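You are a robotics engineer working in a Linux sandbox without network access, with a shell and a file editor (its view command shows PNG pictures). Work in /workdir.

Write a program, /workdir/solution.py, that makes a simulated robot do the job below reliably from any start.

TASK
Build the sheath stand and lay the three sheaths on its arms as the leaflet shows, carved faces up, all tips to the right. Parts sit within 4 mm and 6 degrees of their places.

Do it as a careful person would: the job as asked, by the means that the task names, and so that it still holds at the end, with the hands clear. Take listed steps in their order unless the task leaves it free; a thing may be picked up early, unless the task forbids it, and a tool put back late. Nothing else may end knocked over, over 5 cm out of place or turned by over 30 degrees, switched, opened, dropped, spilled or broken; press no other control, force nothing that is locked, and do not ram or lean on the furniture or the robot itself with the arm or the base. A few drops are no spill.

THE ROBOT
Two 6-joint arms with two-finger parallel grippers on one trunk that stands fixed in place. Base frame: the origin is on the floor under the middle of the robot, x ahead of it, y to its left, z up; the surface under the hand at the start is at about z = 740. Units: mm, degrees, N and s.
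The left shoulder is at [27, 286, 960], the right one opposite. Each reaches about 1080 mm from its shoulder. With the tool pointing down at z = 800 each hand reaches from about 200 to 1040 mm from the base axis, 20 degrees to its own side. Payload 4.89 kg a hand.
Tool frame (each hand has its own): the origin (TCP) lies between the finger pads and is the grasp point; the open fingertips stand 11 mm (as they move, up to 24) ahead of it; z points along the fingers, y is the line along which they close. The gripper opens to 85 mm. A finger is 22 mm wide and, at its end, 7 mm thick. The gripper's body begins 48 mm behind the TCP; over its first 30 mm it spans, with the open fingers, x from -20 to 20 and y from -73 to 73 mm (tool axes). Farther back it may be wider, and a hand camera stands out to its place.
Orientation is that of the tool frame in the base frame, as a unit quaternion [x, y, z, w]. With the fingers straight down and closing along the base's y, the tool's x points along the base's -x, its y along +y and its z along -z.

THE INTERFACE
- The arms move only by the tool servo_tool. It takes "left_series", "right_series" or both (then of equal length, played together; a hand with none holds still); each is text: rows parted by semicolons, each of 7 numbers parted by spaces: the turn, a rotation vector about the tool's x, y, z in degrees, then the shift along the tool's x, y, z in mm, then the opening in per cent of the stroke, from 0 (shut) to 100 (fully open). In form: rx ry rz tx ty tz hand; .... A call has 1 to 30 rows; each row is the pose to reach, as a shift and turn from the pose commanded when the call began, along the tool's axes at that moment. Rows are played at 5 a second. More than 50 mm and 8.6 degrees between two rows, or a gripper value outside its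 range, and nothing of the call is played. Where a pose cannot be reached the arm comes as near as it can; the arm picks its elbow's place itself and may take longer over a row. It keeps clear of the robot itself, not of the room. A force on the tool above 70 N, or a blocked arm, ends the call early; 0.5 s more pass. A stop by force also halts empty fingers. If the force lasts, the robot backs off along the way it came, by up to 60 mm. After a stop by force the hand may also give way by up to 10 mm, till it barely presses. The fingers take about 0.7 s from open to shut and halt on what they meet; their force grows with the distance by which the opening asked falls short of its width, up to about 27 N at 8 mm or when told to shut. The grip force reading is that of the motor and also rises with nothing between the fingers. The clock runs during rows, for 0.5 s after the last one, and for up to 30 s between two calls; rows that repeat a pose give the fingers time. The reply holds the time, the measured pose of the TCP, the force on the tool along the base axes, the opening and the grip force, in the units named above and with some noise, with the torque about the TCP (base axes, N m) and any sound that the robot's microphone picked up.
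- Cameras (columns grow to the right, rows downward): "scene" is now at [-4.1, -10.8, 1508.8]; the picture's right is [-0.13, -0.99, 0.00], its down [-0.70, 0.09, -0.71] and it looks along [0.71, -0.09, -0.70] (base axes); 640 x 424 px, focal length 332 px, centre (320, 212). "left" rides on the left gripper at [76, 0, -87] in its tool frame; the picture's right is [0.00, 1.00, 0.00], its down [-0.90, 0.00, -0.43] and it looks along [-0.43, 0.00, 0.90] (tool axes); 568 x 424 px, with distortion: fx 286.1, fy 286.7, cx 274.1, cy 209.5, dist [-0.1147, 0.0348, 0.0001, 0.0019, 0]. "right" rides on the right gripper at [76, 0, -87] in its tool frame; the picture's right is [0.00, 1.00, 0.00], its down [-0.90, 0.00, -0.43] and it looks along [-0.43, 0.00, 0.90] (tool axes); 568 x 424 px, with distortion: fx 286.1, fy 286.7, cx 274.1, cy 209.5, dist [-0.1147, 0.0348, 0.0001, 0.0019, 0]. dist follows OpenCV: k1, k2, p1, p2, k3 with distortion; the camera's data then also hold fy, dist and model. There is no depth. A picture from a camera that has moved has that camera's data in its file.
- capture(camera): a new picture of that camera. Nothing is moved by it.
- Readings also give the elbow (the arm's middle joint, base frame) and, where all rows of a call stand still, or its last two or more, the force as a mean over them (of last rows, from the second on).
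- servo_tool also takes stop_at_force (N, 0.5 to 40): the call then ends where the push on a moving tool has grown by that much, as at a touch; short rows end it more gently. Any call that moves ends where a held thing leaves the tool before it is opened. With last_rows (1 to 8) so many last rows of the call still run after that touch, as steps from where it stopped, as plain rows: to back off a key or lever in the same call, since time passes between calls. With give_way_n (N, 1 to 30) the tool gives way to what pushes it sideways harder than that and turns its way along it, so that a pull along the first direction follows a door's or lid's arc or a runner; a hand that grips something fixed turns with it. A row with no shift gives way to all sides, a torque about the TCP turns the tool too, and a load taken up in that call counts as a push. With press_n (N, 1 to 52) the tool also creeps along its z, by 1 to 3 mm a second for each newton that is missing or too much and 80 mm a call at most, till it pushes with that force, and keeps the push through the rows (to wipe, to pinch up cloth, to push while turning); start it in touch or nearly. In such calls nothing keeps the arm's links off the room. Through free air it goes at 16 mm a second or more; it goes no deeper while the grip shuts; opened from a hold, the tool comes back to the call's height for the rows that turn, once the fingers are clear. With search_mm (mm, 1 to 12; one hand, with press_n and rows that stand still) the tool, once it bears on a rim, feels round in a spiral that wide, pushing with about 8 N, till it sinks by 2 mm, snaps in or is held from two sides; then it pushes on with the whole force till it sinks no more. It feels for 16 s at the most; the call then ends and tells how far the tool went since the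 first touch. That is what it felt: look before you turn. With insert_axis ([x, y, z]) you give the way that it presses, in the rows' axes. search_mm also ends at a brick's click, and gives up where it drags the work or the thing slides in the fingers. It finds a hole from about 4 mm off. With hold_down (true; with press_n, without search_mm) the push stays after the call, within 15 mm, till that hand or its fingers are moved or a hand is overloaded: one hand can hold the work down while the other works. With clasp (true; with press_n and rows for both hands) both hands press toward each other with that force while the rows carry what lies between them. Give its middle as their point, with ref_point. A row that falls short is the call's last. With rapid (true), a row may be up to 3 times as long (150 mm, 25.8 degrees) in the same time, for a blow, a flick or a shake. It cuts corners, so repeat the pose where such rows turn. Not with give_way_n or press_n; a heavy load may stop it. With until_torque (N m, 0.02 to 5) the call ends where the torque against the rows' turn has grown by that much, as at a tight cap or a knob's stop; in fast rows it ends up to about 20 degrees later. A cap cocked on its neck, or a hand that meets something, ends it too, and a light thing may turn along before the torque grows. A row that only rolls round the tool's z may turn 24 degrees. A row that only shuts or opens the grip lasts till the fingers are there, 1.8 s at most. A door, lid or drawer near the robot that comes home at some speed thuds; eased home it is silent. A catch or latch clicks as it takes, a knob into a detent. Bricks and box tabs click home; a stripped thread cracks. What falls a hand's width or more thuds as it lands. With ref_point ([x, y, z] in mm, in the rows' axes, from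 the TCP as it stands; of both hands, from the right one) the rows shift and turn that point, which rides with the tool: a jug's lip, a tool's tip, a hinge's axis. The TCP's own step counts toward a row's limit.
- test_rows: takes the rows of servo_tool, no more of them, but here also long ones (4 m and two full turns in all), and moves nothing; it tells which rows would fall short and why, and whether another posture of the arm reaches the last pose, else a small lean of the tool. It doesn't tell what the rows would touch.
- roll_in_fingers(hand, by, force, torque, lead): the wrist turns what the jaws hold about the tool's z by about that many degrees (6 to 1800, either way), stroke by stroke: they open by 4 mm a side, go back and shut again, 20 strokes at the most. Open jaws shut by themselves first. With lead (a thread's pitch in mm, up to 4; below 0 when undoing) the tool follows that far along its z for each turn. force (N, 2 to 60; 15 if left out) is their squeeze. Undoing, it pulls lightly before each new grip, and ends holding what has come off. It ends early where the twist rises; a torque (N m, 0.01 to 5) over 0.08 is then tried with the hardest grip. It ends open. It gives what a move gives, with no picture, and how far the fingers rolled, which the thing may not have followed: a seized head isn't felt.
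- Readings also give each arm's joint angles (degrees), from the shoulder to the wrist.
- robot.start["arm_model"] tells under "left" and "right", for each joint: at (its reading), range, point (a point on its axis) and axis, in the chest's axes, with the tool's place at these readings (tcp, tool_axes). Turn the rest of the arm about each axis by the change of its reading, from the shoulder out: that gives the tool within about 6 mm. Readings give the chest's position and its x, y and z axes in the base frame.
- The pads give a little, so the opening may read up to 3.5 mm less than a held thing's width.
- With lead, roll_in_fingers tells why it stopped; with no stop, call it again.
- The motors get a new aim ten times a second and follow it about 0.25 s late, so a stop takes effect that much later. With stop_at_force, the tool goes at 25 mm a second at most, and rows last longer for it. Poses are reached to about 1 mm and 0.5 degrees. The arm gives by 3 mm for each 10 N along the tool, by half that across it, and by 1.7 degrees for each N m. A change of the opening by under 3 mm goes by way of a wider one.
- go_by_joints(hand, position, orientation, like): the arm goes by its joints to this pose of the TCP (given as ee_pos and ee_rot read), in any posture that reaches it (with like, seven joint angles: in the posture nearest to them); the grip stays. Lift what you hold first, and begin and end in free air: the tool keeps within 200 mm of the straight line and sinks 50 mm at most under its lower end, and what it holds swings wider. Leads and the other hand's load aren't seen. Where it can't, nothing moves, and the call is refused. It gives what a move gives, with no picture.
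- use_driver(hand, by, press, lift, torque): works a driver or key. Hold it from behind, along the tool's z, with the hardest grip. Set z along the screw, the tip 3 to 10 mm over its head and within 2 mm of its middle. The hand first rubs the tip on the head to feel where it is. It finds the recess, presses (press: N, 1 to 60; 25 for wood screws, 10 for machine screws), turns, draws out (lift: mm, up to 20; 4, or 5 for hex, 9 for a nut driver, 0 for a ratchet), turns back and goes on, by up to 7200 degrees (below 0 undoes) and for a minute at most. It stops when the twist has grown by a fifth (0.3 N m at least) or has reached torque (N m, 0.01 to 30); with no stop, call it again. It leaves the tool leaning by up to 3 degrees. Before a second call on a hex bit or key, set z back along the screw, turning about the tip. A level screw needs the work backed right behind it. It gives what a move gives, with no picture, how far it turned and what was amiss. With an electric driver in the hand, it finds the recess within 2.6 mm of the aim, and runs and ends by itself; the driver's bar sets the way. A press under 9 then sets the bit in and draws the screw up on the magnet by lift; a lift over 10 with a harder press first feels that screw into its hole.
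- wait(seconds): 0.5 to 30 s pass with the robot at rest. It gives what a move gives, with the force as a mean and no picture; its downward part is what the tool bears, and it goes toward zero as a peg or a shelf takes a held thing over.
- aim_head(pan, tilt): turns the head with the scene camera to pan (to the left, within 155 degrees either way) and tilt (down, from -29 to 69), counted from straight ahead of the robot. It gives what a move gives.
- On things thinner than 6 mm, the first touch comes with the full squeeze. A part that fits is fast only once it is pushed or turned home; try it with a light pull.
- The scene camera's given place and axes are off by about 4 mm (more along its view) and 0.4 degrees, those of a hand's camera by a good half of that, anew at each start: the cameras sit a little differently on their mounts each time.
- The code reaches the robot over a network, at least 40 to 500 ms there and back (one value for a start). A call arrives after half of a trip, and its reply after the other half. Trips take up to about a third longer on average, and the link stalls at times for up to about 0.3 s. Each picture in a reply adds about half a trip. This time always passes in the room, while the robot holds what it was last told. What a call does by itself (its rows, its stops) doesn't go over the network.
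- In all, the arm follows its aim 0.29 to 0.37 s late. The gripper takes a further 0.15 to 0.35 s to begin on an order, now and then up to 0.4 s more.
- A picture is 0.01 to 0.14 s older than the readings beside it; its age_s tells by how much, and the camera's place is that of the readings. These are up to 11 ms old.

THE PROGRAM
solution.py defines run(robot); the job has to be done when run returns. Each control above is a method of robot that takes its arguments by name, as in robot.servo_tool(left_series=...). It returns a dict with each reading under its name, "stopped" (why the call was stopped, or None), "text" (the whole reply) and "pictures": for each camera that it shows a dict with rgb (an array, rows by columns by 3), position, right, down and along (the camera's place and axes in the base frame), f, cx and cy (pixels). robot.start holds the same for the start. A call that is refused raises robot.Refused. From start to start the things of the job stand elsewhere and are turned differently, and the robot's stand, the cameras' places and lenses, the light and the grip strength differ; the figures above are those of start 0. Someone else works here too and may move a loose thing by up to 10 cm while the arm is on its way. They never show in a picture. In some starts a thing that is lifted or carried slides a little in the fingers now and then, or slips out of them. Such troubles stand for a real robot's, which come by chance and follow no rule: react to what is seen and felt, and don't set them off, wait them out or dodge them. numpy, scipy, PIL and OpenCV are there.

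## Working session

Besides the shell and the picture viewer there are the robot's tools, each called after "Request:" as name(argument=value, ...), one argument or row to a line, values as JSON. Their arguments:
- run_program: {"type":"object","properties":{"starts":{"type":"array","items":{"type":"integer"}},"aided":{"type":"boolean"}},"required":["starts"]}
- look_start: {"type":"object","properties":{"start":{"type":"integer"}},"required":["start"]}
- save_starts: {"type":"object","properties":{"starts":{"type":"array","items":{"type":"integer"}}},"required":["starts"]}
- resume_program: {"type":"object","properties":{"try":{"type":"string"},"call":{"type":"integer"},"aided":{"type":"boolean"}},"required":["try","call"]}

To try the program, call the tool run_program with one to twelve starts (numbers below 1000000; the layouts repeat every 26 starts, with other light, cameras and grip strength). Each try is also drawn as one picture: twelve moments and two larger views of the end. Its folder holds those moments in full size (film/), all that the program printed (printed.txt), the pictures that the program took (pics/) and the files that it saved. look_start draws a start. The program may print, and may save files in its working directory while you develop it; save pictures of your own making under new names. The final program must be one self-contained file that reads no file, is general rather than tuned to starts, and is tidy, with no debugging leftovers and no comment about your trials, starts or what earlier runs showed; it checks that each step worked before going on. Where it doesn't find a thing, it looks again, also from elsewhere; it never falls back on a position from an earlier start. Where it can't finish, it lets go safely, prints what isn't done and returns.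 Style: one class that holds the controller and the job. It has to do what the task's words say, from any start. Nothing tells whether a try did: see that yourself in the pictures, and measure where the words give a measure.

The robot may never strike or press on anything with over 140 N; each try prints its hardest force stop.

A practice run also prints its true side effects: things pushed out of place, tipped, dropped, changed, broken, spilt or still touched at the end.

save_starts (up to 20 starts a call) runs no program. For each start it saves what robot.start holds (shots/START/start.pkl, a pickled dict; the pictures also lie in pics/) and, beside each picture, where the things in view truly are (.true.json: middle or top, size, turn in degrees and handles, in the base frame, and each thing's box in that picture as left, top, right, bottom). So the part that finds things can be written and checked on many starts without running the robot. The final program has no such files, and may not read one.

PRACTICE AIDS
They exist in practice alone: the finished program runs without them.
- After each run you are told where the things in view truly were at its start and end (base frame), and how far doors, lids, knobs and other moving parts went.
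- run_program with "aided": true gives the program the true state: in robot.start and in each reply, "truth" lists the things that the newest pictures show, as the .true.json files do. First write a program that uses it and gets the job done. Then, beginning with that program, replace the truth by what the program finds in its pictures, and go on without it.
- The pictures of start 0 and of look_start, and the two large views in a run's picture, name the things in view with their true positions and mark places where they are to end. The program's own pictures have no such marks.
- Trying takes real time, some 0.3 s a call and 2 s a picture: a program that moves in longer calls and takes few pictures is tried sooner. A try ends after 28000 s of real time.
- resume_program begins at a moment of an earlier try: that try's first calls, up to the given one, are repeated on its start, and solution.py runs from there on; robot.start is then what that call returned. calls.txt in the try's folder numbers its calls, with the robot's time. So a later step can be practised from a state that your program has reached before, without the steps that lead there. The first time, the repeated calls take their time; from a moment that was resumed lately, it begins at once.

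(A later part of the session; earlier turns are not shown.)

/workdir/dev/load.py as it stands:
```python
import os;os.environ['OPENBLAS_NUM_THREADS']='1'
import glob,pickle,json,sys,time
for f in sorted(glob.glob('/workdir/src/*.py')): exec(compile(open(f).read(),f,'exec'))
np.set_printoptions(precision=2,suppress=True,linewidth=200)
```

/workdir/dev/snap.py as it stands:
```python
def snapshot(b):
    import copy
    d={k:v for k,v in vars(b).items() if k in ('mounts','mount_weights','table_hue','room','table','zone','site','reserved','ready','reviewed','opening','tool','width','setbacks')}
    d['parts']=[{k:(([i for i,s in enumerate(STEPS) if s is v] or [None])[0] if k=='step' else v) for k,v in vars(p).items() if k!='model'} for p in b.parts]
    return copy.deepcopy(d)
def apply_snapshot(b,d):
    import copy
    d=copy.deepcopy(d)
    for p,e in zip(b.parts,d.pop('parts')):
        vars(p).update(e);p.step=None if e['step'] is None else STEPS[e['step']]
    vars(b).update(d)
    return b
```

```bash
cd /workdir; sed -n 520,1063p src/40_class.py
```

```text
                  for x, z, turn in product(range(-n, n + 1), range(-n, n + 1), range(-n - 1, n + 2))] for n in (1, 3)]
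        best = refit(self.guess(part), views, *rings)
        if best.score < SURE * .8:
            return False
        part.held = righted(best, views)
        part.T = self.tool[part.hand] @ part.held
        return True

    def hand_over(self, part, goals, way):
        """Passes a part to the other hand, for that to set it down or else to pass it back. Returns whether it can."""
        giver, taker, fixed = part.hand, OTHER[part.hand], self.things(part)

        def meet(takes):
            start = joints(giver, self.tool[giver])
            return self.meeting(part, giver, inverse(part.held), part.width, takes, fixed, start)

        plan = (meet(self.takings(taker, part, goals, way, fixed))
                or meet(self.relays(taker, part, self.takings(giver, part, goals, way, fixed))))
        if plan is None:
            return False
        self.park(taker)
        self.travel(giver, plan.T @ inverse(part.held))
        self.opening[taker] = plan.width + PLAY
        self.travel(taker, backed(part.T @ plan.grip, STANDOFF))
        if not self.check_hold(part, [self.view(hand) for hand in HANDS]):
            raise RuntimeError(f"the {part.name} is not seen in the {giver} hand")
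        if room_at(taker, (part.T @ plan.grip)[None], plan.width + PLAY, self.arm(giver))[0] > 7:
            width = part.width
            self.close_on(taker, part, part.T, plan.grip, plan.width)
            self.set_opening(giver, width + PLAY + 2)
            self.glide(giver, backed(self.tool[giver], STANDOFF))
        return True

    def goal_for(self, part, goals, way):
        """Index of the goal that suits the present grip best, or None."""
        grip = Record(tools=inverse(part.held)[None], widths=np.array([part.width]), costs=np.zeros(1))
        costs, best = self.placings(part.hand, grip, goals, way, self.things(part), least=-.5)
        return best[0] if np.isfinite(costs[0]) else None

    def fetch(self, parts, goals, way):
        """Gets one of the parts into a hand. Returns it and the index of a goal that it can go to, or None for that."""
        self.empty_hands(parts)
        part = next((part for part in parts if part.hand), None) or self.pick(parts, goals, way)
        for _ in range(4):
            if self.goal_for(part, goals, way) is not None or not self.hand_over(part, goals, way):
                break
        return part, self.goal_for(part, goals, way)

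    def let_go(self, hand, part, play):
        """Opens the fingers and draws the hand back."""
        part.hand = None
        self.set_opening(hand, part.width + play)
        self.glide(hand, backed(self.tool[hand], STANDOFF), 15)

    # ------------------------------------------------------------ making room

    def free_spots(self, part, up, near):
        """Some poses, unlike each other, in which a part could lie away from the stand with an axis up."""
        (front, right), (_, left) = self.zone
        places = level_grid((front + 25, 960), (right, left), 25.0, 0).reshape(-1, 3)
        spots = np.concatenate([shifted(np.tile(lying(part.model, up, (0, 0), turn), (len(places), 1, 1)), places)
                                for turn in range(0, 360, 30)])
        boxes = placed(spots, part.model.boxes)
        room = gaps(boxes, np.concatenate([self.things(part), self.reserved]), 40)
        inside = (boxes[..., 0, 3] - np.abs(boxes[..., 0, :3] * boxes[..., 4]).sum(-1)).min(1) > front
        costs = np.add(*apart(pose(near, part.T[:3, :3]), spots)) - 10 * room + np.maximum(spots[:, 0, 3] - 850, 0) * 3
        costs, chosen = np.where(inside & (room > 15), self.shaken(costs, 60), np.inf), []
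        while len(chosen) < 16 and np.isfinite(costs.min()):
            chosen.append(costs.argmin())
            costs[np.add(*apart(spots[chosen[-1]], spots)) < 70] = np.inf
        return spots[chosen]

    def set_down(self, part, goals):
        """Brings a part to one of some places on the table."""
        index = self.fetch([part], goals, LIFT)[1]
        if index is None:
            raise RuntimeError(f"no way to lay the {part.name} down")
        hand, goal = part.hand, goals[index]
        self.travel(hand, shifted(goal, LIFT[-1]) @ inverse(part.held), [goal @ inverse(part.held)])
        self.check_hold(part, [self.view(hand)])
        self.glide(hand, shifted(goal, LIFT[0]) @ inverse(part.held), 12)
        self.push(hand, -LIFT[0] - EZ, 7)
        self.let_go(hand, part, PLAY + 1)
        part.T = goal
        self.observe([self.view(hand)])

    def put_aside(self, part, near=None):
        """Lays a part on a free place, near where it is or near a given point, without turning it over if it can."""
        rests = part.model.rests if part.hand else [max(part.model.rests, key=part.T[2, :3].dot)]
        choices = [self.free_spots(part, up, part.T[:3, 3] if near is None else near) for up in rests]
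        choices = [spots for spots in choices if len(spots)]
        if not choices:
            raise RuntimeError(f"no free place for the {part.name}")
        direct = (spots for spots in choices if part.hand and self.goal_for(part, spots, LIFT) is not None)
        self.set_down(part, next(direct, choices[0]))

    def shed(self, part):
        """Lowers a part, however it lies in the fingers, till it touches a free place on the table, and lets go."""
        hand, fixed, height = part.hand, self.things(part), EZ * 2 * part.model.half.max()
        (front, right), (_, left) = self.zone
        tools = np.array([facing(-EZ, heading(turn), place) for turn in range(0, 360, 45)
                          for place in level_grid((front + 90, 900), (right, left), 50.0, TABLE + 27).reshape(-1, 3)])
        room = np.minimum(gaps(placed(tools @ part.held, part.model.boxes), fixed, 50),
                          room_at(hand, tools, part.width + 30, fixed, 50))
        for k in np.argsort(np.add(*apart(self.tool[hand], tools)) / 30 - room)[:20]:
            way = self.route_to(hand, shifted(tools[k], height))
            if way is not None:
                self.follow(hand, way + [shifted(tools[k], height)])
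                self.push(hand, -height, 4)
                self.let_go(hand, part, 30)
                return self.lose(part)
        raise RuntimeError(f"no way to let the {part.name} go")

    def nudge(self, part):
        """Moves a part that cannot be gripped toward a freer place: the shut fingers push it, or press and draw it."""
        fixed = self.things(part)
        moves = np.array([heading(turn) * far for far in (0, 40, 80, 120) for turn in range(0, 360, 15)])
        poses = shifted(slides(part.T, moves, 16)[:, :7], EZ)
        beside = fixed[corners_of(fixed)[..., 2].max(1) > lowest(placed(part.T, part.model.boxes)) + 3]
        room = gaps(placed(poses, part.model.boxes).reshape(-1, 1, 3, 5), beside, 50).reshape(len(moves), 7, -1)
        ends = poses[:, -1, :2, 3]
        costs = (np.linalg.norm((ends - (790, 0)) / (6, 25), axis=1) + np.maximum(ends[:, 0] - 930, 0)
                 - room[:, -1].mean(1))
        useful = ((costs < costs[0] - 2) & (room.min((1, 2)) > min(room[0, 0].min(), 4) - 2)
                  & (ends[:, 0] > self.zone[0][0] + 100))
        moves = moves[useful][np.argsort(self.shaken(costs[useful], 3))]
        for pressing, move, hand in product((False, True), moves, HANDS):
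            tools = pokes(spots_on(part) if pressing else spots_behind(part, move))
            move, shut = move + unit(move) * 12 * (not pressing), np.zeros(len(tools))
            efforts = apart(part.T, tools)[0] / 40 + tools[:, 2, 2]
            efforts = efforts if pressing else strain(hand, tools, shut, [0 * EZ], self.things(), efforts, 300)
            efforts = strain(hand, tools, shut, np.linspace(0, move, 5)[1:], fixed, efforts)
            if np.isfinite(efforts.min()):
                tool = tools[efforts.argmin()]
                self.set_opening(hand, 0)
                self.travel(hand, backed(tool, STANDOFF), [tool, shifted(tool, move)])
                self.glide(hand, shifted(backed(tool, 25 * (not pressing)), EZ * 8 * pressing), 12)
                if pressing and self.push(hand, -EZ * 30, 3):
                    self.servo(hand, straight(self.tool[hand], shifted(self.tool[hand], move), 6), press_n=4,
                               insert_axis=list(-tool[2, :3]))
                elif not pressing and not self.push(hand, (tool - self.tool[hand])[:3, 3], 5, 4):
                    self.push(hand, move, 8, 4)
                part.T = shifted(part.T, (self.tool[hand] - tool)[:3, 3] * (1, 1, 0))
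                self.glide(hand, backed(shifted(self.tool[hand], EZ * 8), STANDOFF), 12)
                return self.lose(part)
        return None

    def shift_stand(self, move, fixed):
        """Slides the stand over the table, by the foot of an upright if it has one. Returns whether it could."""
        base, way = self.base, np.linspace(0, move, 6)
        for handle, hand in product(list(filter(None, map(self.sitter, STEPS[:2]))) or [base], HANDS):
            grips = grips_of(handle.name)
            tools = handle.T @ grips.tools
            costs = strain(hand, tools, grips.widths, way[:1], self.things(handle), (tools[:, 2, 3] - TABLE) / 20, 200)
            costs = strain(hand, shifted(tools, move), grips.widths, -way[1:], fixed, costs)
            if np.isfinite(costs.min()):
                k = costs.argmin()
                self.opening[hand] = grips.widths[k] + PLAY
                self.travel(hand, backed(tools[k], STANDOFF), [tools[k], shifted(tools[k], move)])
                self.observe([self.view(hand)])
                self.close_on(hand, handle, handle.T, grips.tools[k], grips.widths[k])
                start, place, handle.hand = self.tool[hand], base.T, None
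                self.push(hand, move, 30, 3)
                self.put(base, shifted(place, (self.tool[hand] - start)[:3, 3] * (1, 1, 0)))
                self.let_go(hand, handle, PLAY + 1)
                self.site, self.reserved = base.T, placed(pose(move), self.reserved)
                return True
        return False

    def free_up(self, part):
        """Makes room round a part that cannot be gripped: moves a neighbour or the stand, or else the part itself."""
        for other in self.lying_parts()[1:]:
            if other is not part and apart(part.T, other.T)[0] < 250 and np.isfinite(
                    self.bother(part, self.things(part, other)) + self.bother(other, self.things(other))):
                return self.put_aside(other)
        base, stand = self.base, [self.base] + [other for other in self.parts if other.step]
        rest, boxes = self.things(part, *stand), np.concatenate([placed(one.T, one.model.boxes) for one in stand])
        moves = np.array([heading(turn) * far for far in (40, 80, 130, 190) for turn in range(0, 360, 30)])
        ways = placed(slides(base.T, moves, 16)[:, :7], base.model.core)[:, :, 0]
        if part.T[2, 3] < TABLE + 28 and np.isfinite(self.bother(part, rest)):
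            for move in moves[~grazes(ways, rest) & ~grazes(ways, placed(part.T, part.model.boxes))]:
                if (self.well_sited(shifted(base.T, move))
                        and self.bother(part, np.concatenate([rest, placed(pose(move), boxes)])) < 15
                        and self.shift_stand(move, self.things(*stand))):
                    return None
        return self.nudge(part)

    def empty_hands(self, kept=()):
        """Lays down on the table what the hands hold, but for the kept parts."""
        for part in self.parts:
            if part.hand and part not in kept:
                with suppress(RuntimeError):
                    self.put_aside(part)
                if part.hand:
                    self.park(OTHER[part.hand])
                    self.shed(part)

    def well_sited(self, T):
        """Whether a base at T faces the robot where both hands can work on it."""
        return (T[0, 3] < 932 and abs(T[1, 3]) < 135 and -T[1, 0] > np.cos(np.radians(28))
                and gaps(placed(T, self.base.model.core)[None], self.room)[0] > 25)

    def plan_slide(self):
        """How to slide the base to a good site, or else toward one, with few things in the way."""
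        base = self.base
        moves = np.array(list(product(np.arange(800, 981, 15) - base.T[0, 3], np.arange(-120, 121, 20) - base.T[1, 3],
                                      np.arange(-200, 201, 10) - (turn_of(base.T)[2] + 90) % 10)))
        poses = slides(base.T, moves, 11)
        boxes, sites = placed(poses, base.model.core)[:, :, 0], poses[:, -1]
        askew = np.degrees(np.arccos(np.clip(-sites[:, 1, 0], -1, 1)))
        costs = (np.abs(sites[:, 0, 3] - 860) / 60 + np.abs(sites[:, 1, 3]) / 100 + askew / 10
                 + np.abs(moves[:, 2]) / 200 + 30 * ((askew > 15) | (sites[:, 0, 3] > 925)))
        for part in self.lying_parts()[1:]:
            costs += grazes(boxes, placed(part.T, part.model.boxes)) * (3 + part.model.half.max() / 30)
        costs[grazes(boxes, self.room) | (gaps(boxes[:, -1:], self.room, 50) < 45)] = np.inf
        picks = [(hand, self.pickings(hand, base, self.things(base))) for hand in HANDS]
        for k in np.argsort(self.shaken(costs, 3))[:np.isfinite(costs).sum()]:
            for hand, grips in picks:
                tools = poses[k] @ grips.tools[:, None]
                q = joints(hand, np.concatenate([tools, backed(tools[:, -1:], STANDOFF)], 1))
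                fits = (leeway(q).min(1) > 4) & (np.abs(np.diff(q, axis=1)).max((1, 2)) < 60)
                for n in sorted(np.nonzero(fits)[0], key=lambda n: grips.costs[n] + 20 * grips.tools[n, 2, 2]):
                    if room_at(hand, tools[n], grips.widths[n] + PLAY, self.room).min() > 10:
                        return Record(move=moves[k], poses=poses[k], hand=hand, grip=grips.tools[n],
                                      width=grips.widths[n])
        raise RuntimeError("no way to slide the base")

    def slide_base(self, plan):
        """Pinches the base between a mortise and its end, and slides it over the table."""
        base, hand = self.base, plan.hand
        self.park(OTHER[hand])
        if self.take(base, hand, plan.grip, plan.width):
            count = 3 + int(max(np.linalg.norm(plan.move[:2]) / 4, abs(plan.move[2]) / 3))
            level = facing(EZ, base.T[:3, 1], (*base.T[:2, 3], TABLE + base.model.half[2]))
            poses = slides(level, plan.move[None], count)[0]
            self.follow(hand, shifted(poses, EZ) @ inverse(base.held))
            self.let_go(hand, base, PLAY + 1)
            base.T = poses[-1]
            self.observe([self.view(hand)])

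    def in_the_way(self, poses):
        """A lying part that bars the base's way, or that is easier to take up now than once the stand has grown."""
        boxes = placed(poses, self.base.model.core)[:, 0]
        for part in self.lying_parts()[1:]:
< truncated lines 245-247 >
...< 330:
                last = max(k for k, step in enumerate(STEPS) if step.name == part.name)
                fixed = np.concatenate([self.room, boxes[-1:]] + [placed(self.site @ step.seat, KIT[step.name].boxes)
                                                                  for step in STEPS[:last]])
                if self.bother(part, fixed) > 6 and np.isfinite(self.bother(part, self.things(part))):
                    return part
        return None

    def prepare_site(self):
        """Takes one step toward a base that faces the robot, with room to work round it."""
        self.ready = False
        self.empty_hands()
        plan = None if self.well_sited(self.base.T) else self.plan_slide()
        poses = plan.poses if plan else self.base.T[None]
        self.site = poses[-1]
        self.reserved = np.concatenate([placed(poses, self.base.model.core)[:, 0],
                                        [box((-190, 190), (-150, 300), (-14, 200), self.site)]])
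        part = self.in_the_way(poses)
        if part:
            self.put_aside(part)
        elif plan:
            self.slide_base(plan)
        else:
            self.ready = True

    # ------------------------------------------------------------ building

    def sitter(self, step):
        """The part that has been brought to a step's seat, or None."""
        return next((part for part in self.parts if part.step is step), None)

    def hosts_of(self, step):
        """The parts that take or bear a step's part."""
        if step.name == "upright":
            return [self.base]
        return [self.sitter(post) for post in STEPS[:2] if post.seat[0, 3] * step.seat[0, 3] >= 0]

    def frame_of(self, step):
        """The base's frame, going by the parts that bear a step's part."""
        if step.name == "upright":
            return self.base.T
        hosts = self.hosts_of(step)
        frames = [host.T @ inverse(host.seat) for host in hosts]
        if len(hosts) == 1:
            return frames[0]
        left, right = (carry(frame, step.seat[:3, 3] + EX * host.seat[0, 3]) for frame, host in zip(frames, hosts))
        return facing(EZ, np.cross(EZ, right - left), (left + right) / 2) @ pose(-step.seat[:3, 3])

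    def align(self, part, step):
        """Measures a held part and the parts that are to take it, with both cameras."""
        views, hosts = [self.view(hand) for hand in HANDS], self.hosts_of(step)
        self.check_hold(part, views)
        self.follow_base(views)
        guesses = [self.guess(part)] + [refit(self.guess(host), views, around(host.T, 2.5, (EX, EY))) for host in hosts]
        self.calibrate(guesses, views, (6, 5, 4, 3, 2, 2))
        for one, guess in zip((part, *hosts), guesses):
            if guess.score < SURE * .8:
                self.observe(views)
                raise RuntimeError(f"the {one.name} is not seen where it should be")
        part.held, part.T = guesses[0].T, self.tool[part.hand] @ guesses[0].T
        for host, guess in zip(hosts, guesses[1:]):
            self.put(host, guess.T)

    def follow_base(self, views):
        """Measures the base anew if the views show that it has moved, and takes all on it to be in its seat."""
        still, free = self.guess(self.base), self.guess(self.base)
        still.firm = firmness(.08, .03)
        fit([still, free], views, SEEK)
        self.put(self.base, free.T if free.sight > .3 and free.score > max(still.score + .15, SURE) else self.base.T)

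    def rock_in(self, part, step, aim, force):
        """Eases the rail from the uprights' tops into their slots: one edge first, up to the wall, then righted.

        Returns whether it got there.
        """
        hand, frame = part.hand, self.frame_of(step)

        def tool(side, y, z, tilt):
            edge = pose(aim[:3, 3] - EY * 6 * side)
            rocked = edge @ pose((0, y * side, 13 + z), EX * tilt * side) @ inverse(edge)
            return frame @ rocked @ aim @ inverse(part.held)

        side = max((1, -1), key=lambda side: room_at(hand, tool(side, 2, 0, 10)[None], part.width,
                                                     self.arm(OTHER[hand]), 60)[0])
        self.glide(hand, shifted(self.tool[hand], EZ * 3), 3)
        self.settle(hand, tool(side, 2, 3, 10), carry(part.held, step.joint.tips), .7, EZ)
        self.push(hand, -EZ * 5.5, force / 2)
        return not self.servo(hand, [tool(side, *row) for row in (
            (1, -1.8, 10), (0, -1.8, 10), (-1, -1.8, 10), (-2, -1.8, 10), (-2, -2.4, 9), (-2, -3, 8), (-2, -3.6, 6),
            (-1.5, -4.3, 4), (-1, -5, 2), (0, -6, 0), (0, -6, 0))], stop_at_force=force + 1)

    def insert(self, part, step, aim):
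        """Pushes a held part home. Where it catches, it is drawn out and tried a little to the side.

        A rail that sticks is only eased back and then pushed harder, as it would take the uprights out with it.
        """
        hand, fitting, rail = part.hand, step.joint, step.name == "rail"
        out, entered = self.frame_of(step)[:3, :3] @ fitting.out, fitting.depth - 3 if rail else 3

        def short():
            return ((carry(part.T, fitting.tips) - carry(self.frame_of(step) @ aim, fitting.tips)) @ out).max()

        for attempt in range(8):
            if attempt:
                self.align(part, step)
            aside = carry(facing(fitting.out, EX), heading(137.5 * attempt)) * .42 * np.sqrt(attempt)
            height = min(short() if rail else np.inf, fitting.depth + 3)
            hover = self.frame_of(step) @ shifted(aim, fitting.out * height + aside)
            if attempt or not fitting.depth or max(apart(self.frame_of(step) @ aim, part.T)) > 5:
                self.settle(hand, hover @ inverse(part.held), carry(part.held, fitting.tips), .55, out)
            for again in range(3):
                force = fitting.force * (1 + bool(again) + (rail and short() < entered))
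                self.push(hand, -out * (short() + fitting.beyond), force)
                if rail and 9.5 < short() < 15.5:
                    if not self.rock_in(part, step, aim, force):
                        break
                    self.push(hand, -out * (short() + fitting.beyond), force)
                if short() > entered:
                    break
                self.align(part, step)
                if short() < 1 + again / 2:
                    return
                if short() > entered + 1:
                    break
            self.glide(hand, shifted(self.tool[hand], out * (4 if rail else fitting.depth + 4 - short())), 4)
        raise RuntimeError(f"the {part.name} does not go in")

    def inspect(self, steps, views):
        """Measures how the parts of these steps sit. One that is not seen twice running counts as missing."""
        self.follow_base(views)
        for step in filter(self.sitter, STEPS[:2] + [step for step in steps if step.name != "upright"]):
            part = self.sitter(step)
            part.T = seat = self.frame_of(step) @ part.seat
            guess = refit(self.guess(part), views, around(seat, 5, np.eye(3)))
            seen = guess.score > SURE * .8
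            part.T = seat if not seen else righted(guess, views) if steps == [step] else guess.T
            part.miss = carry(inverse(seat) @ part.T, step.joint.tips / 2) - step.joint.tips / 2
            if step in steps and (seen or guess.sight > .4):
                if not seen and not part.sits:
                    self.lose(part)
                part.sits = (seen and np.linalg.norm(part.miss * step.joint.free, axis=1).max() < 3
                             and apart(seat, part.T)[1] < 30)

    def look_over(self, steps):
        """Inspects mounted parts from where both hands see them well."""
        self.empty_hands()
        parts = [self.sitter(step) for step in steps]
        target = np.mean([part.T[:3, 3] for part in parts], axis=0)
        for hand in HANDS:
            self.opening[hand] = STROKE
            self.park(hand)
        distances = (200, 250) if len(parts) < 3 else (290, 330)
        for hand in HANDS:
            self.take_vantage(hand, target, parts[-2:], NOTHING, (20, 35, 50), distances)
        self.inspect(steps, [self.view(hand) for hand in HANDS])

    def regrip(self, part, step, way):
        """Takes hold again of a mounted part that does not sit right."""
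        seat = self.frame_of(step) @ part.seat
        grips, place = grips_of(part.name), seat @ step.joint.lean @ inverse(seat) @ part.T
        costs = {hand: self.placings(hand, grips, place[None], way, self.things(part))[0] for hand in HANDS}
        hand = min(HANDS, key=lambda hand: costs[hand].min() + apart(self.tool[hand], place)[0] / 100)
        if np.isinf(costs[hand].min()):
            raise RuntimeError(f"no way to take the {part.name} again")
        k = costs[hand].argmin()
        self.opening[hand] = grips.widths[k] + step.joint.release
        self.travel(hand, backed(place @ grips.tools[k], STANDOFF), [place @ grips.tools[k]])
        self.close_on(hand, part, place, grips.tools[k], grips.widths[k])
        part.seat = part.step = None

    def bring(self, part, step, seat, fetched):
        """Takes a held part to its seat, while the other hand watches. Returns False if its grip no longer serves."""
        hand, fitting, aim = part.hand, step.joint, seat @ step.joint.lean

        def tool(shift):
            return self.frame_of(step) @ shifted(aim, shift) @ inverse(part.held)

        tools = [tool(shift) for shift in (0, *fitting.way)]
        if fetched:
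            self.travel(hand, tools[-1], tools)
        busy = np.concatenate(limbs(hand, np.array([backed(tools[0], STANDOFF), *tools]), part.width + PLAY))
        target = carry(self.frame_of(step) @ shifted(aim, fitting.way[0]), fitting.tips.mean(0))
        self.take_vantage(OTHER[hand], target, [part, *self.hosts_of(step)], busy)
        self.align(part, step)
        goal, way = self.frame_of(step) @ aim, fitting.way @ self.base.T[:3, :3].T
        if apart(goal, part.T)[1] > 90 or self.goal_for(part, goal[None], way) is None:
            self.lift(hand, [] if fetched else way, 5)
            return False
        for shift in fitting.way[:0:-1] if fetched and len(fitting.way) > 2 else ():
            self.glide(hand, tool(shift), 10)
        try:
            self.insert(part, step, aim)
        except RuntimeError:
            if part.hand and step.name == "rail" and apart(goal, part.T)[0] < fitting.depth - 6:
                self.let_go(hand, part, fitting.release)
                self.lose(part)
            for shift in fitting.way if part.hand else ():
                self.glide(hand, tool(shift), 5)
            raise
        return True

    def mount(self, step):
        """One of the leaflet's steps: takes a part to its seat, lets go and looks how it sits.

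        A part that slips out close to its seat may have dropped into it, and is looked for there first.
        An arm that stands a little proud is taken again as it lies, and pushed home.
        """
        fitting, part, self.reviewed = step.joint, self.sitter(step), False
        way, fetched = fitting.way @ self.base.T[:3, :3].T, part is None
        if fetched:
            seats = step.seat @ KIT[step.name].twins
            loose = [part for part in self.parts if part.name == step.name and part.step is None]
            part, index = self.fetch(loose, self.frame_of(step) @ seats @ fitting.lean, way)
            if index is None:
                self.put_aside(part, carry(self.base.T, -EY * 220))
                raise RuntimeError(f"the {part.name} had to be laid down for another grip")
            seat = seats[index]
        else:
            seat = part.seat
            self.regrip(part, step, way)
        place = self.frame_of(step) @ seat
        try:
            if not self.bring(part, step, seat, fetched):
                return
        except RuntimeError:
            if part.T is None and np.linalg.norm(part.last - place[:3, 3]) < 80:
                part.T, part.seat, part.step, part.sits = place, seat, step, False
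            raise
        self.let_go(part.hand, part, fitting.release)
        part.seat, part.step, part.sits = seat, step, True
        self.inspect([step], [self.view(hand) for hand in HANDS])
        if fetched and step.name == "arm" and part.sits and part.miss[0] @ fitting.out > PROUD:
            self.mount(step)

    def undone(self):
        return [step for step in STEPS if not (self.sitter(step) and self.sitter(step).sits)]

    # ------------------------------------------------------------ the whole job

    def advance(self):
        """Does the next piece of the work."""
        if self.zone is None:
            self.survey()
        elif self.missing():
            self.look_around()
        elif not self.ready or not self.sitter(STEPS[0]) and max(apart(self.base.T, self.site)) > 15:
            self.prepare_site()
        elif not self.undone():
            self.look_over(STEPS)
            self.reviewed = True
        else:
            step = self.undone()[0]
            if self.sitter(step):
                self.look_over([step])
            if step in self.undone() and not self.missing():
                self.mount(step)

    def recover(self):
        """Gets the hands clear after a setback; after several, starts afresh with empty hands and a new look."""
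        for hand in HANDS:
            if not self.load_of(hand):
                clear, fixed = backed(self.tool[hand], STANDOFF), np.concatenate([self.things(), self.arm(OTHER[hand])])
                if self.opening[hand] == 0 and room_at(hand, clear[None], 25, fixed)[0] > 2:
                    self.servo(hand, straight(self.tool[hand], clear, 15))
                self.set_opening(hand, max(self.opening[hand], 25))
                self.park(hand)
        if self.setbacks > 1 and self.zone:
            self.empty_hands()
            views = self.overview()
            self.observe(views)
            if self.base.T is not None:
                self.inspect(STEPS[:2], views)

    def run(self):
        """Works till the finished stand has been looked over or nothing helps, then gets the hands clear."""
        for _ in range(120):
            left = len(self.undone())
            if self.reviewed and not left or self.setbacks > 9:
                break
            try:
                self.advance()
            except Exception as trouble:
                print("Setback:", trouble)
                self.setbacks += 1
                with suppress(Exception):
                    self.recover()
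            if len(self.undone()) < left:
                self.setbacks = 0
        for hand in HANDS:
            with suppress(Exception):
                self.empty_hands()
                self.park(hand)
        undone = [step.name for step in self.undone()]
        print("Not done: " + ", ".join(undone) if undone else "The stand is built and the sheaths lie on it.")


def run(robot):
    StandBuilder(robot).run()
```

```bash
cd /workdir; cat src/30_vision.py
```

```text
# ---------------------------------------------------------------- pictures

# Hues as (log red/green, log green/blue), counted from the table's own: the two ends of each one's range.
HUES = {"table": ((0, 0), (.01, .01)), "oak": ((.13, .13), (.22, .27)), "rosewood": ((.12, -.055), (.21, -.03)),
        "red": ((.38, .02), (.65, .08)), "pale": ((.02, .115), (.05, .17)), "brass": ((-.02, .3), (.25, 1.2)),
        "grey": ((-.13, -.11), (-.3, -.35))}
FAR = 560.0                         # what is farther from a camera is too small to judge
SURE = .42                          # the score from which a fit is believed
SEEK = (9, 7, 5, 4, 3, 2)           # how far, in pixels, each round of a fit looks for an edge
COLOUR_AXES = np.array([[.5, .6, .4], [1.8, -1.8, 0], [.5, .9, -1.4]], np.float32)


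def hues_of(rgb):
    """For each pixel: log red/green, log green/blue and log brightness."""
    r, g, b = cv2.split(np.log(cv2.GaussianBlur(rgb.astype(np.float32), (0, 0), .7) + 4))
    return np.dstack([r - g, g - b, g])


def commonest(hues, start, radii):
    """The densest hue near a first guess, with its brightness."""
    for radius in radii:
        near = np.linalg.norm(hues[:, :2] - start[:2], axis=1) < radius
        if near.sum() > 300:
            start = np.median(hues[near], axis=0)
    return start


def materials(hues, table):
    """For each material, a picture of how likely each pixel is to show it."""
    light = hues[..., 2] - table[2]
    u, v = hues[..., 0] - table[0] + .06 * light, hues[..., 1] - table[1] + .04 * light
    spread = .028 + .9 * np.exp(-hues[..., 2])
    odds = {}
    for name, (a, b) in HUES.items():
        du, dv = b[0] - a[0], b[1] - a[1]
        share = np.clip(((u - a[0]) * du + (v - a[1]) * dv) / (du * du + dv * dv), 0, 1)
        miss = np.hypot(u - a[0] - share * du, v - a[1] - share * dv) / spread
        odds[name] = (1 + miss * miss / 6) ** -4 * (.3 if name == "brass" else 1)
    odds["pale"] = odds["pale"] / (1 + np.exp(-(light + .25) * 8))
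    total = sum(odds.values()) + 1e-3
    shares = {name: (p / total).astype(np.float32) for name, p in odds.items()}
    shares["paper"] = (shares["grey"] * (light > .1)).astype(np.float32)
    return shares


def project(view, local):
    """Pixel places of points given in the camera's frame."""
    depth = np.maximum(local[..., 2], 1.0)
    x, y = local[..., 0] / depth, local[..., 1] / depth
    k1, k2, p1, p2, k3 = view.dist
    r = np.minimum(x * x + y * y, 3.0)
    gain = 1 + r * (k1 + r * (k2 + r * k3))
    return np.stack([(x * gain + 2 * p1 * x * y + p2 * (r + 2 * x * x)) * view.fx + view.cx,
                     (y * gain + 2 * p2 * x * y + p1 * (r + 2 * y * y)) * view.fy + view.cy], -1)


def within(view, pixels, margin=3):
    rows, columns = view.rgb.shape[:2]
    return ((pixels > margin) & (pixels < np.array([columns, rows]) - 1 - margin)).all(-1)


def sample(image, pixels):
    """The image's values at an (n, m) array of pixel places."""
    pixels = pixels.astype(np.float32)
    return cv2.remap(image, pixels[..., 0], pixels[..., 1], cv2.INTER_LINEAR, borderMode=cv2.BORDER_REPLICATE)


def edges_seen(model, T, eye, screens, margin=.5):
    """Indices of the edge points that show from the eye when the part stands at T, and how much would unscreened."""
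    local = carry(inverse(T), eye)
    sight = unit(local - model.points)
    one, two = ((n * sight).sum(1) for n in model.normals)
    most, least = np.maximum(one, two), np.minimum(one, two)
    outline = (most > 0) & (least <= 0)
    shown = np.select([model.sharpness == SMOOTH, model.sharpness == RIDGE],
                      [outline, outline & (most > .1) | (least > .15)], least > .15)
    index = np.nonzero(shown & (np.abs((model.along * sight).sum(1)) < .95))[0]
    index = index[~hidden(model.points[index], local, model.core, -0.4)]
    return index[~hidden(carry(T, model.points[index]), eye, screens, margin)], model.share[index].sum()


def edge_lines(view, model, T, index):
    """For edge points of a part at T in the camera's frame: where they show, how far each can be trusted,
    and how it moves across its edge with the part's and the camera's pose."""
    local = carry(T, model.points[index])
    pixels = project(view, local)
    along = unit(project(view, local + model.along[index] @ T[:3, :3].T) - pixels)
    normals = np.stack([-along[:, 1], along[:, 0]], 1)
    pull = ((project(view, local + np.eye(3)[:, None] * .1) - pixels) * normals).sum(2).T * 10
    own = pull @ T[:3, :3]
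    inside = within(view, pixels) & (local[:, 2] > 30) & (local[:, 2] < FAR)
    return Record(pixels=pixels, normals=normals, share=model.share[index] * inside,
                  blur=np.hypot(1, .5 * view.fx / np.maximum(local[:, 2], 30)),
                  by_part=np.hstack([own, np.radians(np.cross(model.points[index], own))]),
                  by_camera=-np.hstack([pull, np.radians(np.cross(local, pull))]))


def nearest_edges(view, pixels, normals, reach):
    """Offset along each normal to the likeliest edge in the picture, and how clear that edge is."""
    steps = np.arange(-reach - 1.5, reach + 1.75, 0.5)
    line = pixels[:, None] + normals[:, None] * steps[:, None]
    side = np.stack([normals[:, 1], -normals[:, 0]], 1)[:, None]
    profile = sum(sample(view.soft, line + side * k) for k in (-1, 0, 1)) / 3
    slope = np.linalg.norm(profile[:, 4:] - profile[:, :-4], axis=2)
    level = profile[..., :1].mean(1) + 30
    steps, before, here, after = steps[3:-3], slope[:, :-2], slope[:, 1:-1], slope[:, 2:]
    clear = np.where((here >= before) & (here > after), 1 - np.exp(-(here / level / 0.09) ** 2), 0)
    best = (clear * (here / level) ** .3 * np.exp(-(steps / reach) ** 2)).argmax(1)
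    pick = np.arange(len(best)), best
    bend = np.minimum(before[pick] - 2 * here[pick] + after[pick], -1e-6)
    return steps[best] + np.clip((before[pick] - after[pick]) / bend / 4, -.3, .3), clear[pick]


def outline_mask(view, boxes):
    """Picture mask of what the boxes cover."""
    mask = np.zeros(view.rgb.shape[:2], np.uint8)
    if len(boxes):
        for local in carry(inverse(view.T), corners_of(boxes)):
            if local[:, 2].min() > 8:
                hull = cv2.convexHull(np.round(project(view, local) * 4).astype(np.int32))
                cv2.fillConvexPoly(mask, hull, 1, shift=2)
    return mask


def in_sight(view, pixels, screens, margin=3):
    """Which pixel places are in the picture, and clear of the robot and the screens."""
    blind = cv2.dilate(outline_mask(view, np.concatenate([screens, view.body])), np.ones((margin, margin), np.uint8))
    return within(view, pixels, margin) & (sample(blind, pixels) == 0)


def plan_view(views, stuff, grid, screens):
    """How surely each point of a level grid shows the material (-1 to 1; 0 where no picture sees it)."""
    total, weights = np.zeros(grid.shape[:2]), np.zeros(grid.shape[:2])
    for view in views:
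        local = carry(inverse(view.T), grid)
        pixels = project(view, local)
        seen = in_sight(view, pixels, screens) & (local[..., 2] > 30)
        weight = seen * ((view.T[2, 3] - grid[0, 0, 2]) / np.linalg.norm(local, axis=-1)) ** 4
        total += weight * (2 * sample(view.stuff[stuff], pixels) - 1)
        weights += weight
    return (total / (weights + .01)).astype(np.float32)


def matches(evidence, cell, half, count):
    """The best places for a rectangle on a plan view: (score, row, column, heading)."""
    reach = int(np.hypot(*half) / cell) + 7
    i, j = np.mgrid[-reach:reach + 1, -reach:reach + 1] * cell
    best, turns = np.full(evidence.shape, -9.0), np.zeros(evidence.shape)
    for turn in np.arange(0, 180, 5) if half[0] > 1.5 * half[1] else [0]:
        c, s, _ = heading(turn)
        beyond = np.maximum(np.abs(i * c + j * s) - half[0], np.abs(j * c - i * s) - half[1])
        inner, outer = beyond < 0, (beyond > 4) & (beyond < 11)
        kernel = (inner / inner.sum() - .5 * outer / outer.sum()).astype(np.float32)
        score = cv2.filter2D(evidence, -1, kernel, borderType=cv2.BORDER_CONSTANT) / 1.5
        turns[score > best] = turn
        best = np.maximum(best, score)
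    found = []
    for _ in range(count):
        row, column = np.unravel_index(best.argmax(), best.shape)
        found.append((best[row, column], row, column, turns[row, column]))
        across, along = np.mgrid[:best.shape[0], :best.shape[1]]
        c, s, _ = heading(turns[row, column])
        i, j = (across - row) * cell, (along - column) * cell
        best[(np.abs(i * c + j * s) < half[0]) & (np.abs(j * c - i * s) < half[1] + 8)] = -9
    return found


def lying(model, up, at, turn, level=TABLE):
    """Pose of a part that rests with one of its axes up and its longest level axis at a heading."""
    long = np.eye(3)[np.argmax(model.half * (np.abs(up) < .5))]
    T = facing(EZ, heading(turn)) @ inverse(facing(up, long))
    T[:3, 3] = at[0], at[1], level - (model.corners @ up).min()
    return T


def firmness(shifts, turns):
    """Weights for a fit, from how far each shift (mm) and turn (degrees) may well be off."""
    return np.diag(1 / np.concatenate([np.broadcast_to(shifts, 3), np.broadcast_to(turns, 3)]) ** 2.0)


def firmness_about(axis, along, across, about, tilt):
    """The same, for a thing that can go wrong in one way along an axis and in another across it."""
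    one = np.outer(axis, axis)
    weights = np.zeros((6, 6))
    weights[:3, :3] = one / along ** 2 + (np.eye(3) - one) / across ** 2
    weights[3:, 3:] = one / about ** 2 + (np.eye(3) - one) / tilt ** 2
    return weights


def resting(T):
    """Fit weights for a part that lies on the table."""
    return firmness_about(T[2, :3], .03, 30, 20, .03)


def fit(guesses, views, reaches, mount_weights=np.eye(12) * 1e7):
    """Moves each guess (model, T, firm, screens, hand) till its edges lie on those in the pictures.

    A guess with a hand has its T in that tool's frame. Each guess gets a score from 0 to 1, its
    support (how many more edge points agree than would by chance) and its sight (the share of it
    that the best view shows). The mounts of the hand cameras are fitted too, as far as their
    weights allow; their corrections and new weights are returned.
    """
    mounts = {hand: np.eye(4) for hand in HANDS}
    firsts = np.array([*mounts.values()] + [guess.T for guess in guesses])
    for round_, reach in enumerate((*reaches, reaches[-1])):
        backs = inverse(np.array([*mounts.values()] + [guess.T for guess in guesses])) @ firsts
        normal = block_diag(mount_weights, *(guess.firm for guess in guesses))
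        pull = normal @ np.hstack([backs[:, :3, 3], turn_of(backs)]).ravel()
        for k, guess in enumerate(guesses):
            agreeing, seen, guess.sight = 0.0, 3.0, 0.0
            if round_ % 3 == 0:
                guess.shown = {}
            for n, view in enumerate(views):
                eye = view.T @ mounts[view.hand]
                T = view.tools[guess.hand] @ guess.T if guess.hand else guess.T
                if n not in guess.shown:
                    guess.shown[n] = edges_seen(guess.model, T, eye[:3, 3], np.concatenate([guess.screens, view.body]))
                index, whole = guess.shown[n]
                if len(index) < 4:
                    continue
                rows = edge_lines(view, guess.model, inverse(eye) @ T, index)
                offset, clear = nearest_edges(view, rows.pixels, rows.normals, reach)
                weight = clear * rows.share / rows.blur ** 2 / (1 + (offset * 3.5 / reach) ** 2) ** 2
                change = np.hstack([rows.by_camera, rows.by_part])
                slots = np.r_[np.arange(6) + 6 * HANDS.index(view.hand), np.arange(6) + 12 + 6 * k]
                normal[np.ix_(slots, slots)] += change.T @ (change * weight[:, None])
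                pull[slots] += change.T @ (weight * offset)
                beside = sample(view.stuff[guess.model.stuff],
                                rows.pixels[:, None] + rows.normals[:, None] * [[-3], [-1.5], [1.5], [3]])
                own_stuff = np.where(guess.model.sharpness[index] == INLAY, beside[:, 3] - beside[:, 0],
                                     beside[:, 1:3].max(1))
                agreeing += rows.share @ (clear * np.exp(-(offset / rows.blur / 1.1) ** 2) * (.5 + .5 * own_stuff))
                seen += rows.share.sum()
                guess.sight = max(guess.sight, rows.share.sum() / whole)
            guess.score, guess.support = agreeing / seen, agreeing - seen / 4
        if round_ < len(reaches):
            steps = [pose(step[:3], step[3:]) for step in np.linalg.solve(normal, pull).reshape(-1, 6)]
            mounts = {hand: mounts[hand] @ step for hand, step in zip(HANDS, steps)}
            for guess, step in zip(guesses, steps[2:]):
                guess.T = guess.T @ step
    return mounts, inverse(inverse(normal)[:12, :12])


def moved(guess, T, **changes):
    """A copy of a guess at another pose."""
    return Record(**{**vars(guess), "T": T, **changes})


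def carving(view, model, T, screens):
    """How much more marked the face toward +z of a sheath at T is where its arcs would be; NaN if that is not seen."""
    half = model.half[0]
    grid = level_grid((20 - half, .7 * half), (-12, 12.1), .5, 9.7)
    x, y = grid[..., 0], grid[..., 1]
    pixels = project(view, carry(inverse(view.T) @ T, grid))
    grey = cv2.GaussianBlur(np.log(sample(view.rgb, pixels).sum(2) + 30.0), (0, 0), 1.6)
    marks = np.abs(cv2.Sobel(grey, -1, 0, 2))
    sharp = np.linalg.norm(np.gradient(pixels, axis=(0, 1)), axis=-1).min(0) > .5
    wood = sharp & in_sight(view, pixels, screens, 9) & (np.min([np.abs(x - half * band) for band in BANDS], 0) > 10)
    off = np.min([np.abs(np.hypot(x - half * along, y - across) - 15.2) for along, across in ARCS], 0)
    arcs, plain = marks[wood & (off < 1.5) & (np.abs(y) > 3)], marks[wood & (off > 3.5)]
    return np.median(arcs) / (np.median(plain) + 1e-6) if min(len(arcs), len(plain)) > 400 else np.nan


def face_up(guess, view):
    """1 if a view shows that a sheath's carved face is where the guess has it, -1 if it is opposite, else 0."""
    T = view.tools[guess.hand] @ guess.T if guess.hand else guess.T
    side = np.sign(carry(inverse(T), view.T[:3, 3])[2])
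    ratios = np.array([carving(view, guess.model, T @ pose(EX * shift, EX * 90 * (1 - side)), guess.screens)
                       for shift in (-10, 0, 10)])
    return side if (ratios > 2.6).any() else -side if (ratios < 1.8).all() and guess.score > .5 else 0


def righted(guess, views):
    """The pose of a fitted guess, turned over or half round if its carving or its small features speak for that."""
    if guess.score < SURE:
        return guess.T
    if guess.model.carved:
        return guess.T @ pose(turn=EX * 180 * (sum(face_up(guess, view) for view in views) < 0))
    own, rival = moved(guess, guess.T), moved(guess, guess.T @ pose(turn=EZ * 180))
    fit([own, rival], views, (3, 2))
    return rival.T if rival.support > own.support + 4 else guess.T


def refit(guess, views, *rings):
    """The guess fitted close to where it is, unless it fits clearly better farther off.

    Each ring holds further poses to start from; it is tried only while the fit is poor.
    """
    rings = ([guess.T], *rings)
    fit([guess], views, (3, 3, 2, 2))
    for starts, enough in zip(rings, (1, .6, .48)):
        if guess.score < enough:
            rivals = [moved(guess, T) for T in starts]
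            for k in range(0, len(rivals), 50):
                fit(rivals[k:k + 50], views, SEEK)
            best = max(rivals, key=lambda rival: rival.support)
            guess = best if best.score > guess.score + .06 else guess
    return guess


def around(T, mm, axes):
    """The pose shifted both ways along some of its own axes."""
    return [T @ pose(axis * shift) for axis in axes for shift in (-mm, mm)]


def weights_from(view, eye, model, T, screens):
    """The fit weights that a picture from the eye's pose would give for a part at T."""
    rows = edge_lines(view, model, inverse(eye) @ T, edges_seen(model, T, eye[:3, 3], screens, 3)[0])
    return rows.by_part.T @ (rows.by_part * (rows.share / rows.blur ** 2 / 2)[:, None])


def doubt(weights, point):
    """How far a point of a part may well be off, in mm, under these fit weights."""
    change = np.hstack([np.eye(3), np.radians(np.cross(np.eye(3), point)).T])
    return np.sqrt(np.trace(change @ inverse(weights) @ change.T))


def make_view(picture, hand, mount, table, tools, body):
    """A picture made ready for fitting; its table hue is found anew, starting from the given one."""
    axes = Rotation.from_matrix(np.column_stack([picture[k] for k in ("right", "down", "along")])).as_matrix()
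    view = Record(hand=hand, rgb=picture["rgb"], T=pose(picture["position"], axes) @ mount, tools=tools, body=body,
                  fx=picture["f"], fy=picture.get("fy", picture["f"]), cx=picture["cx"], cy=picture["cy"],
                  dist=picture.get("dist", np.zeros(5)))
    view.soft = cv2.GaussianBlur(view.rgb.astype(np.float32), (0, 0), .6) @ COLOUR_AXES.T
    hues = hues_of(view.rgb)
    local = carry(inverse(view.T), level_grid((680, 1060), (-540, 540), 5.0))
    pixels = project(view, local)
    on_table = sample(hues, pixels)[within(view, pixels) & (local[..., 2] > 30)]
    view.table = (commonest(on_table, np.median(on_table, axis=0), (.1, .06, .04, .03)) if table is None
                  else commonest(on_table, table, (.04, .03)))
    view.stuff = materials(hues, view.table)
    return view


def level_grid(x, y, cell, level=TABLE):
    return np.stack(np.meshgrid(np.arange(*x, cell), np.arange(*y, cell), [level], indexing="ij"), -1)[:, :, 0]


def find_leaflet(views):
    """Pose of the middle of the leaflet's lower edge, with x leading away behind it, or None."""
    grid = level_grid((850, 1300), (-600, 600), 3.0)
    paper = cv2.blur(plan_view(views, "paper", grid, np.zeros((0, 3, 5))), (5, 3)) > 0
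    rows = paper.argmax(0)
    edge = grid[rows, np.arange(len(rows))][paper.any(0)]
    best, found = 40, None
    for turn in np.arange(-30, 31, .5):
        away = edge @ heading(turn)
        on_line = np.abs(away - away[:, None]) < 3
        if len(edge) and on_line.sum(1).max() > best:
            points = edge[on_line[on_line.sum(1).argmax()]]
            best, found = len(points), pose(np.percentile(points, (2, 98), axis=0).mean(0), EZ * turn)
    return found


def find_lying(model, views, screens, wanted, rests, region, level=TABLE):
    """Guesses for parts of one kind that lie flat on a level, the best first; screens hide what is known."""
    guesses, cell = [], 2.0 if model.half.max() < 50 else 3.0
    for axis in dict.fromkeys(np.abs(up).argmax() for up in rests):
        grid = level_grid(*region, cell, level + 1.2 * model.half[axis])
        half = np.sort(np.delete(model.half, axis))[::-1]
        for score, row, column, turn in matches(plan_view(views, model.stuff, grid, screens), cell, half, wanted + 2):
            if score < .2:
                break
            at = grid[row, column]
            turns = turn + np.arange(0, 360, 180 if half[0] > 1.5 * half[1] or axis == 2 else 30)
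            ways = [lying(model, up, at + heading(way) * slide, way, level) for up in rests if up[axis] for way in turns
                    for slide in ((0,) if half[0] < 115 else (-9, 0, 9))]
            ways = [Record(model=model, T=T, firm=resting(T), screens=screens, hand=None) for T in ways]
            fit(ways, sorted(views, key=lambda view: -sight_of(view, at))[:3], SEEK)
            guesses += ways
    chosen = []
    for guess in sorted(guesses, key=lambda guess: -guess.score):
        taken = [placed(other.T, model.boxes) for other in chosen] + [screens]
        if guess.sight > .3 and gaps(placed(guess.T, model.boxes)[None], np.concatenate(taken))[0] > -3:
            chosen.append(guess)
    return chosen[:wanted]


def best_lying(guess, view):
    """A lying part's pose in a close view: as guessed, unless it fits clearly better shifted or on another side."""
    model, (x, y), reach = guess.model, guess.T[:2, 3], guess.model.half.max() + 40
    others = find_lying(model, [view], guess.screens, 1, model.rests, ((x - reach, x + reach), (y - reach, y + reach)))
    starts = []
    for T in [guess.T] + [other.T for other in others if max(apart(other.T, guess.T)) > 12]:
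        along = T[:3, model.half.argmax()] * (1, 1, 0)
        starts += [shifted(T, along * a + np.cross(EZ, along) * b) for a in range(-12, 13, 6) for b in (-2, 2)]
    rivals = [moved(guess, T, firm=resting(T)) for T in starts]
    fit([guess, *rivals], [view], SEEK)
    best = max(rivals, key=lambda rival: rival.support)
    return righted(best if best.score > max(guess.score + .08, SURE) else guess, [view])


def unexplained(views, stuff, middle, screens, alike):
    """The largest lumps of a material round a place that the known things of that material do not explain."""
    cell = 4.0
    grid = np.stack(np.meshgrid(*(np.arange(-240, 241, cell),) * 2, np.arange(3, 270, cell), indexing="ij"), -1)
    grid = (grid + (*middle[:2], TABLE)).reshape(len(grid), -1, 3)
    votes = []
    for view in views:
        pixels = project(view, carry(inverse(view.T), grid))
        votes.append(in_sight(view, pixels, alike, 5) * np.where(sample(view.stuff[stuff], pixels) > .35, 1, -1))
    lump = (np.array(votes) > 0).sum(0) > 1
    votes = np.array([vote[lump] * ~hidden(grid[lump], view.T[:3, 3], screens, 1) for vote, view in zip(votes, views)])
    lump[lump] = (votes.sum(0) > 1) & (votes.min(0) >= 0)
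    labels = ndimage.label(ndimage.binary_dilation(lump.reshape(len(grid), len(grid), -1), iterations=3))[0]
    labels = labels.reshape(lump.shape)[lump]
    sizes = np.bincount(labels, minlength=1)
    return [grid[lump][labels == label] for label in np.argsort(-sizes)[:3] if sizes[label] > 12]


def find_fallen(model, views, screens, lump):
    """The best guess, if any, for a part round a lump of points; it may lie in any way, on or against things."""
    middle, long = lump.mean(0), np.eye(3)[model.half.argmax()]
    axis = np.linalg.eigh(np.cov(lump.T))[1][:, -1]
    ends = np.percentile((lump - middle) @ axis, (1, 99))
    spare = abs(model.half.max() - (ends[1] - ends[0]) / 2)
    turns = TURNS[:40] if model.half.max() < 20 else [
        facing(axis * end, EZ + EX / 99) @ pose(turn=EZ * roll) @ inverse(facing(long, np.roll(long, 1)))
        for end in (1, -1) for roll in range(0, 360, 45)]
    starts = [shifted(T, middle + axis * (ends.mean() + shift)) @ pose((long - 1) * model.balance)
              for T in turns for shift in np.linspace(-spare, spare, 2 + int(spare / 7))]
    for _ in range(2):
        guesses = [Record(model=model, T=T, firm=firmness(10, 20), screens=screens, hand=None) for T in starts]
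        for k in range(0, len(guesses), 50):
            fit(guesses[k:k + 50], views, (9, 9, *SEEK))
        boxes = placed(np.array([guess.T for guess in guesses]), model.boxes)
        possible = (gaps(boxes, screens) > -4) & (lowest(boxes) > TABLE - 4)
        best = sorted((guess for guess, fits in zip(guesses, possible) if fits and guess.sight > .3),
                      key=lambda guess: -guess.score)[:2]
        starts = [T @ pose(turn=long * roll) for guess in best for T in [guess.T, *around(guess.T, 7, np.eye(3))]
                  for roll in (0, -20, 20, 180)] or starts[:1]
    return best[:1]


def vagueness(guess, views):
    """How far off a lying part may seem in the best of the views that show it, the more from far off and low down."""
    rays = [view.T[:3, 3] - guess.T[:3, 3] for n, view in enumerate(views) if len(guess.shown[n][0]) > 3]
    return min(.004 * ray @ ray / max(ray[2], 20) for ray in rays)


def sight_of(view, point):
    """How well a view shows a point: 0 if not at all, more from nearer and nearer the picture's middle."""
    local = carry(inverse(view.T), point)
    shown = within(view, project(view, local), 15) and not hidden(point[None], view.T[:3, 3], view.body)[0]
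    return shown * max(local[2], 0) ** 2 / np.linalg.norm(local) ** 3
```

```bash
cd /workdir; cat dev/logs.py dev/ed.py; cat t.py; cat runs/029_start196/printed.txt | head -40
```

```text
exec(open('/workdir/dev/load.py').read());exec(open('/workdir/dev/snap.py').read())
def load(run,name='log'):
    f=sorted(glob.glob(f'/workdir/runs/{run}*/{name}.pkl'))[-1];L=[]
    with open(f,'rb') as h:
        while True:
            try: x=pickle.load(h)
            except EOFError: break
            L+=x if isinstance(x,list) else [x]
    return L
def V(e,mount=None):
    s=e['snap'];h=e['hand']
    return make_view(e['picture'],h,s['mounts'][h] if mount is None else mount,s['table_hue'][h],s['tool'],np.concatenate([limbs(k,s['tool'][k][None],s['width'][k])[0] for k in HANDS]))
class Fake:
    def __init__(s,snap):
        s.start={}
        for h in HANDS: s.start.update({h+'_ee_pos':snap['tool'][h][:3,3],h+'_ee_rot':Rotation.from_matrix(snap['tool'][h][:3,:3]).as_quat(),h+'_grip_width':snap['width'][h],h+'_contact_force':[0,0,0]})
def state(e): return apply_snapshot(StandBuilder(Fake(e['snap'])),e['snap'])
def draw(v,items,scale=2,gain=1.2,crop=None):
    im=cv2.resize(np.clip(v.rgb[:,:,::-1]*gain,0,255).astype('u1'),None,fx=scale,fy=scale,interpolation=cv2.INTER_CUBIC)
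    for model,T,screens in items:
        i=edges_seen(model,T,v.T[:3,3],np.concatenate([screens,v.body]))[0]
        if not len(i): continue
        for p in (project(v,carry(inverse(v.T)@T,model.points[i]))+.5)*scale-.5:
            if np.abs(p).max()<9999: cv2.circle(im,(int(round(p[0])),int(round(p[1]))),0 if scale<2 else 1,(0,255,0),-1)
    return im
def show(b,v,**k): return draw(v,[(p.model,p.T,b.things(p)) for p in b.parts if p.T is not None],**k)
def sheet(ims,n,name='a'):
    ims=list(ims)
    while len(ims)%n: ims.append(ims[0]*0)
    cv2.imwrite(f'/workdir/v/{name}.png',np.vstack([np.hstack(ims[i:i+n]) for i in range(0,len(ims),n)]))
def lines(v,segs,at,half=55,scale=9,gain=1.1):
    im=cv2.resize(np.clip((v.rgb[:,:,::-1]/255.)**.6*255*gain,0,255).astype('u1'),None,fx=scale,fy=scale,interpolation=cv2.INTER_CUBIC)
    for T,a,b in segs:
        Q=carry(inverse(v.T)@T,np.linspace(a,b,8))
        if Q[:,2].min()<10: continue
        P=(project(v,Q)+.5)*scale-.5
        cv2.polylines(im,[np.round(P*8).astype(np.int32)],False,(0,255,0),1,cv2.LINE_AA,3)
    c=np.clip(project(v,carry(inverse(v.T),at)),half,np.array([568,424])-half).astype(int)
    return im[(c[1]-half)*scale:(c[1]+half)*scale,(c[0]-half)*scale:(c[0]+half)*scale]
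def segs_of(v,model,T,screens):
    i=edges_seen(model,T,v.T[:3,3],np.concatenate([screens,v.body]))[0]
    return [(T,model.points[k]-model.along[k]*.6,model.points[k]+model.along[k]*.6) for k in i]
def sub(p,*pairs):
    p='/workdir/'+p;s=open(p).read()
    for a,b in pairs:
        assert s.count(a)==1,(a,s.count(a))
        s=s.replace(a,b)
    open(p,'w').write(s)
def swap(path,a,b,new):
    s=open('/workdir/'+path).read();i=s.index(a);j=s.index(b,i);open('/workdir/'+path,'w').write(s[:i]+new+s[j:])
C='src/40_class.py'
exec(open('/workdir/dev/logs.py').read())
L=load('029_start196');ims=[]
for ks in ((11,12,13,14),(40,41,42,43),(44,45,46),(46,47,48)):
    b=state(L[ks[-1]]);views=[V(L[k]) for k in ks];m=KIT['base']
    grid=level_grid(*b.table,3.0,TABLE+1.2*14);ev=plan_view(views,m.stuff,grid,b.things())
    print(ks,[(round(s,2),grid[r,c][:2],t) for s,r,c,t in matches(ev,3.0,np.array([125,70.]),3)])
    g=Record(model=m,T=pose((925,5,754),EZ*-123),firm=resting(np.eye(4)),screens=b.things(),hand=None);fit([g],views,SEEK);print('  true',g.score,g.T[:3,3],gaps(placed(g.T,m.boxes)[None],b.things()))
    ims.append(cv2.cvtColor(((ev[::-1,::-1]+1)*127).astype('u1'),cv2.COLOR_GRAY2BGR))
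sheet(ims,2)
Setback: the upright is not seen where it should be
Setback: the base was not found
Setback: the fingers met something on their way to the base
Setback: the fingers met something on their way to the base
Setback: the fingers met something on their way to the base
Setback: the fingers met something on their way to the base
Setback: the fingers met something on their way to the base
Setback: the fingers met something on their way to the base
Setback: the fingers met something on their way to the base
Setback: the fingers met something on their way to the base
Not done: upright, upright, rail, arm, arm, arm, arm, arm, arm, finial, finial, dark sheath, red sheath, pale sheath
```

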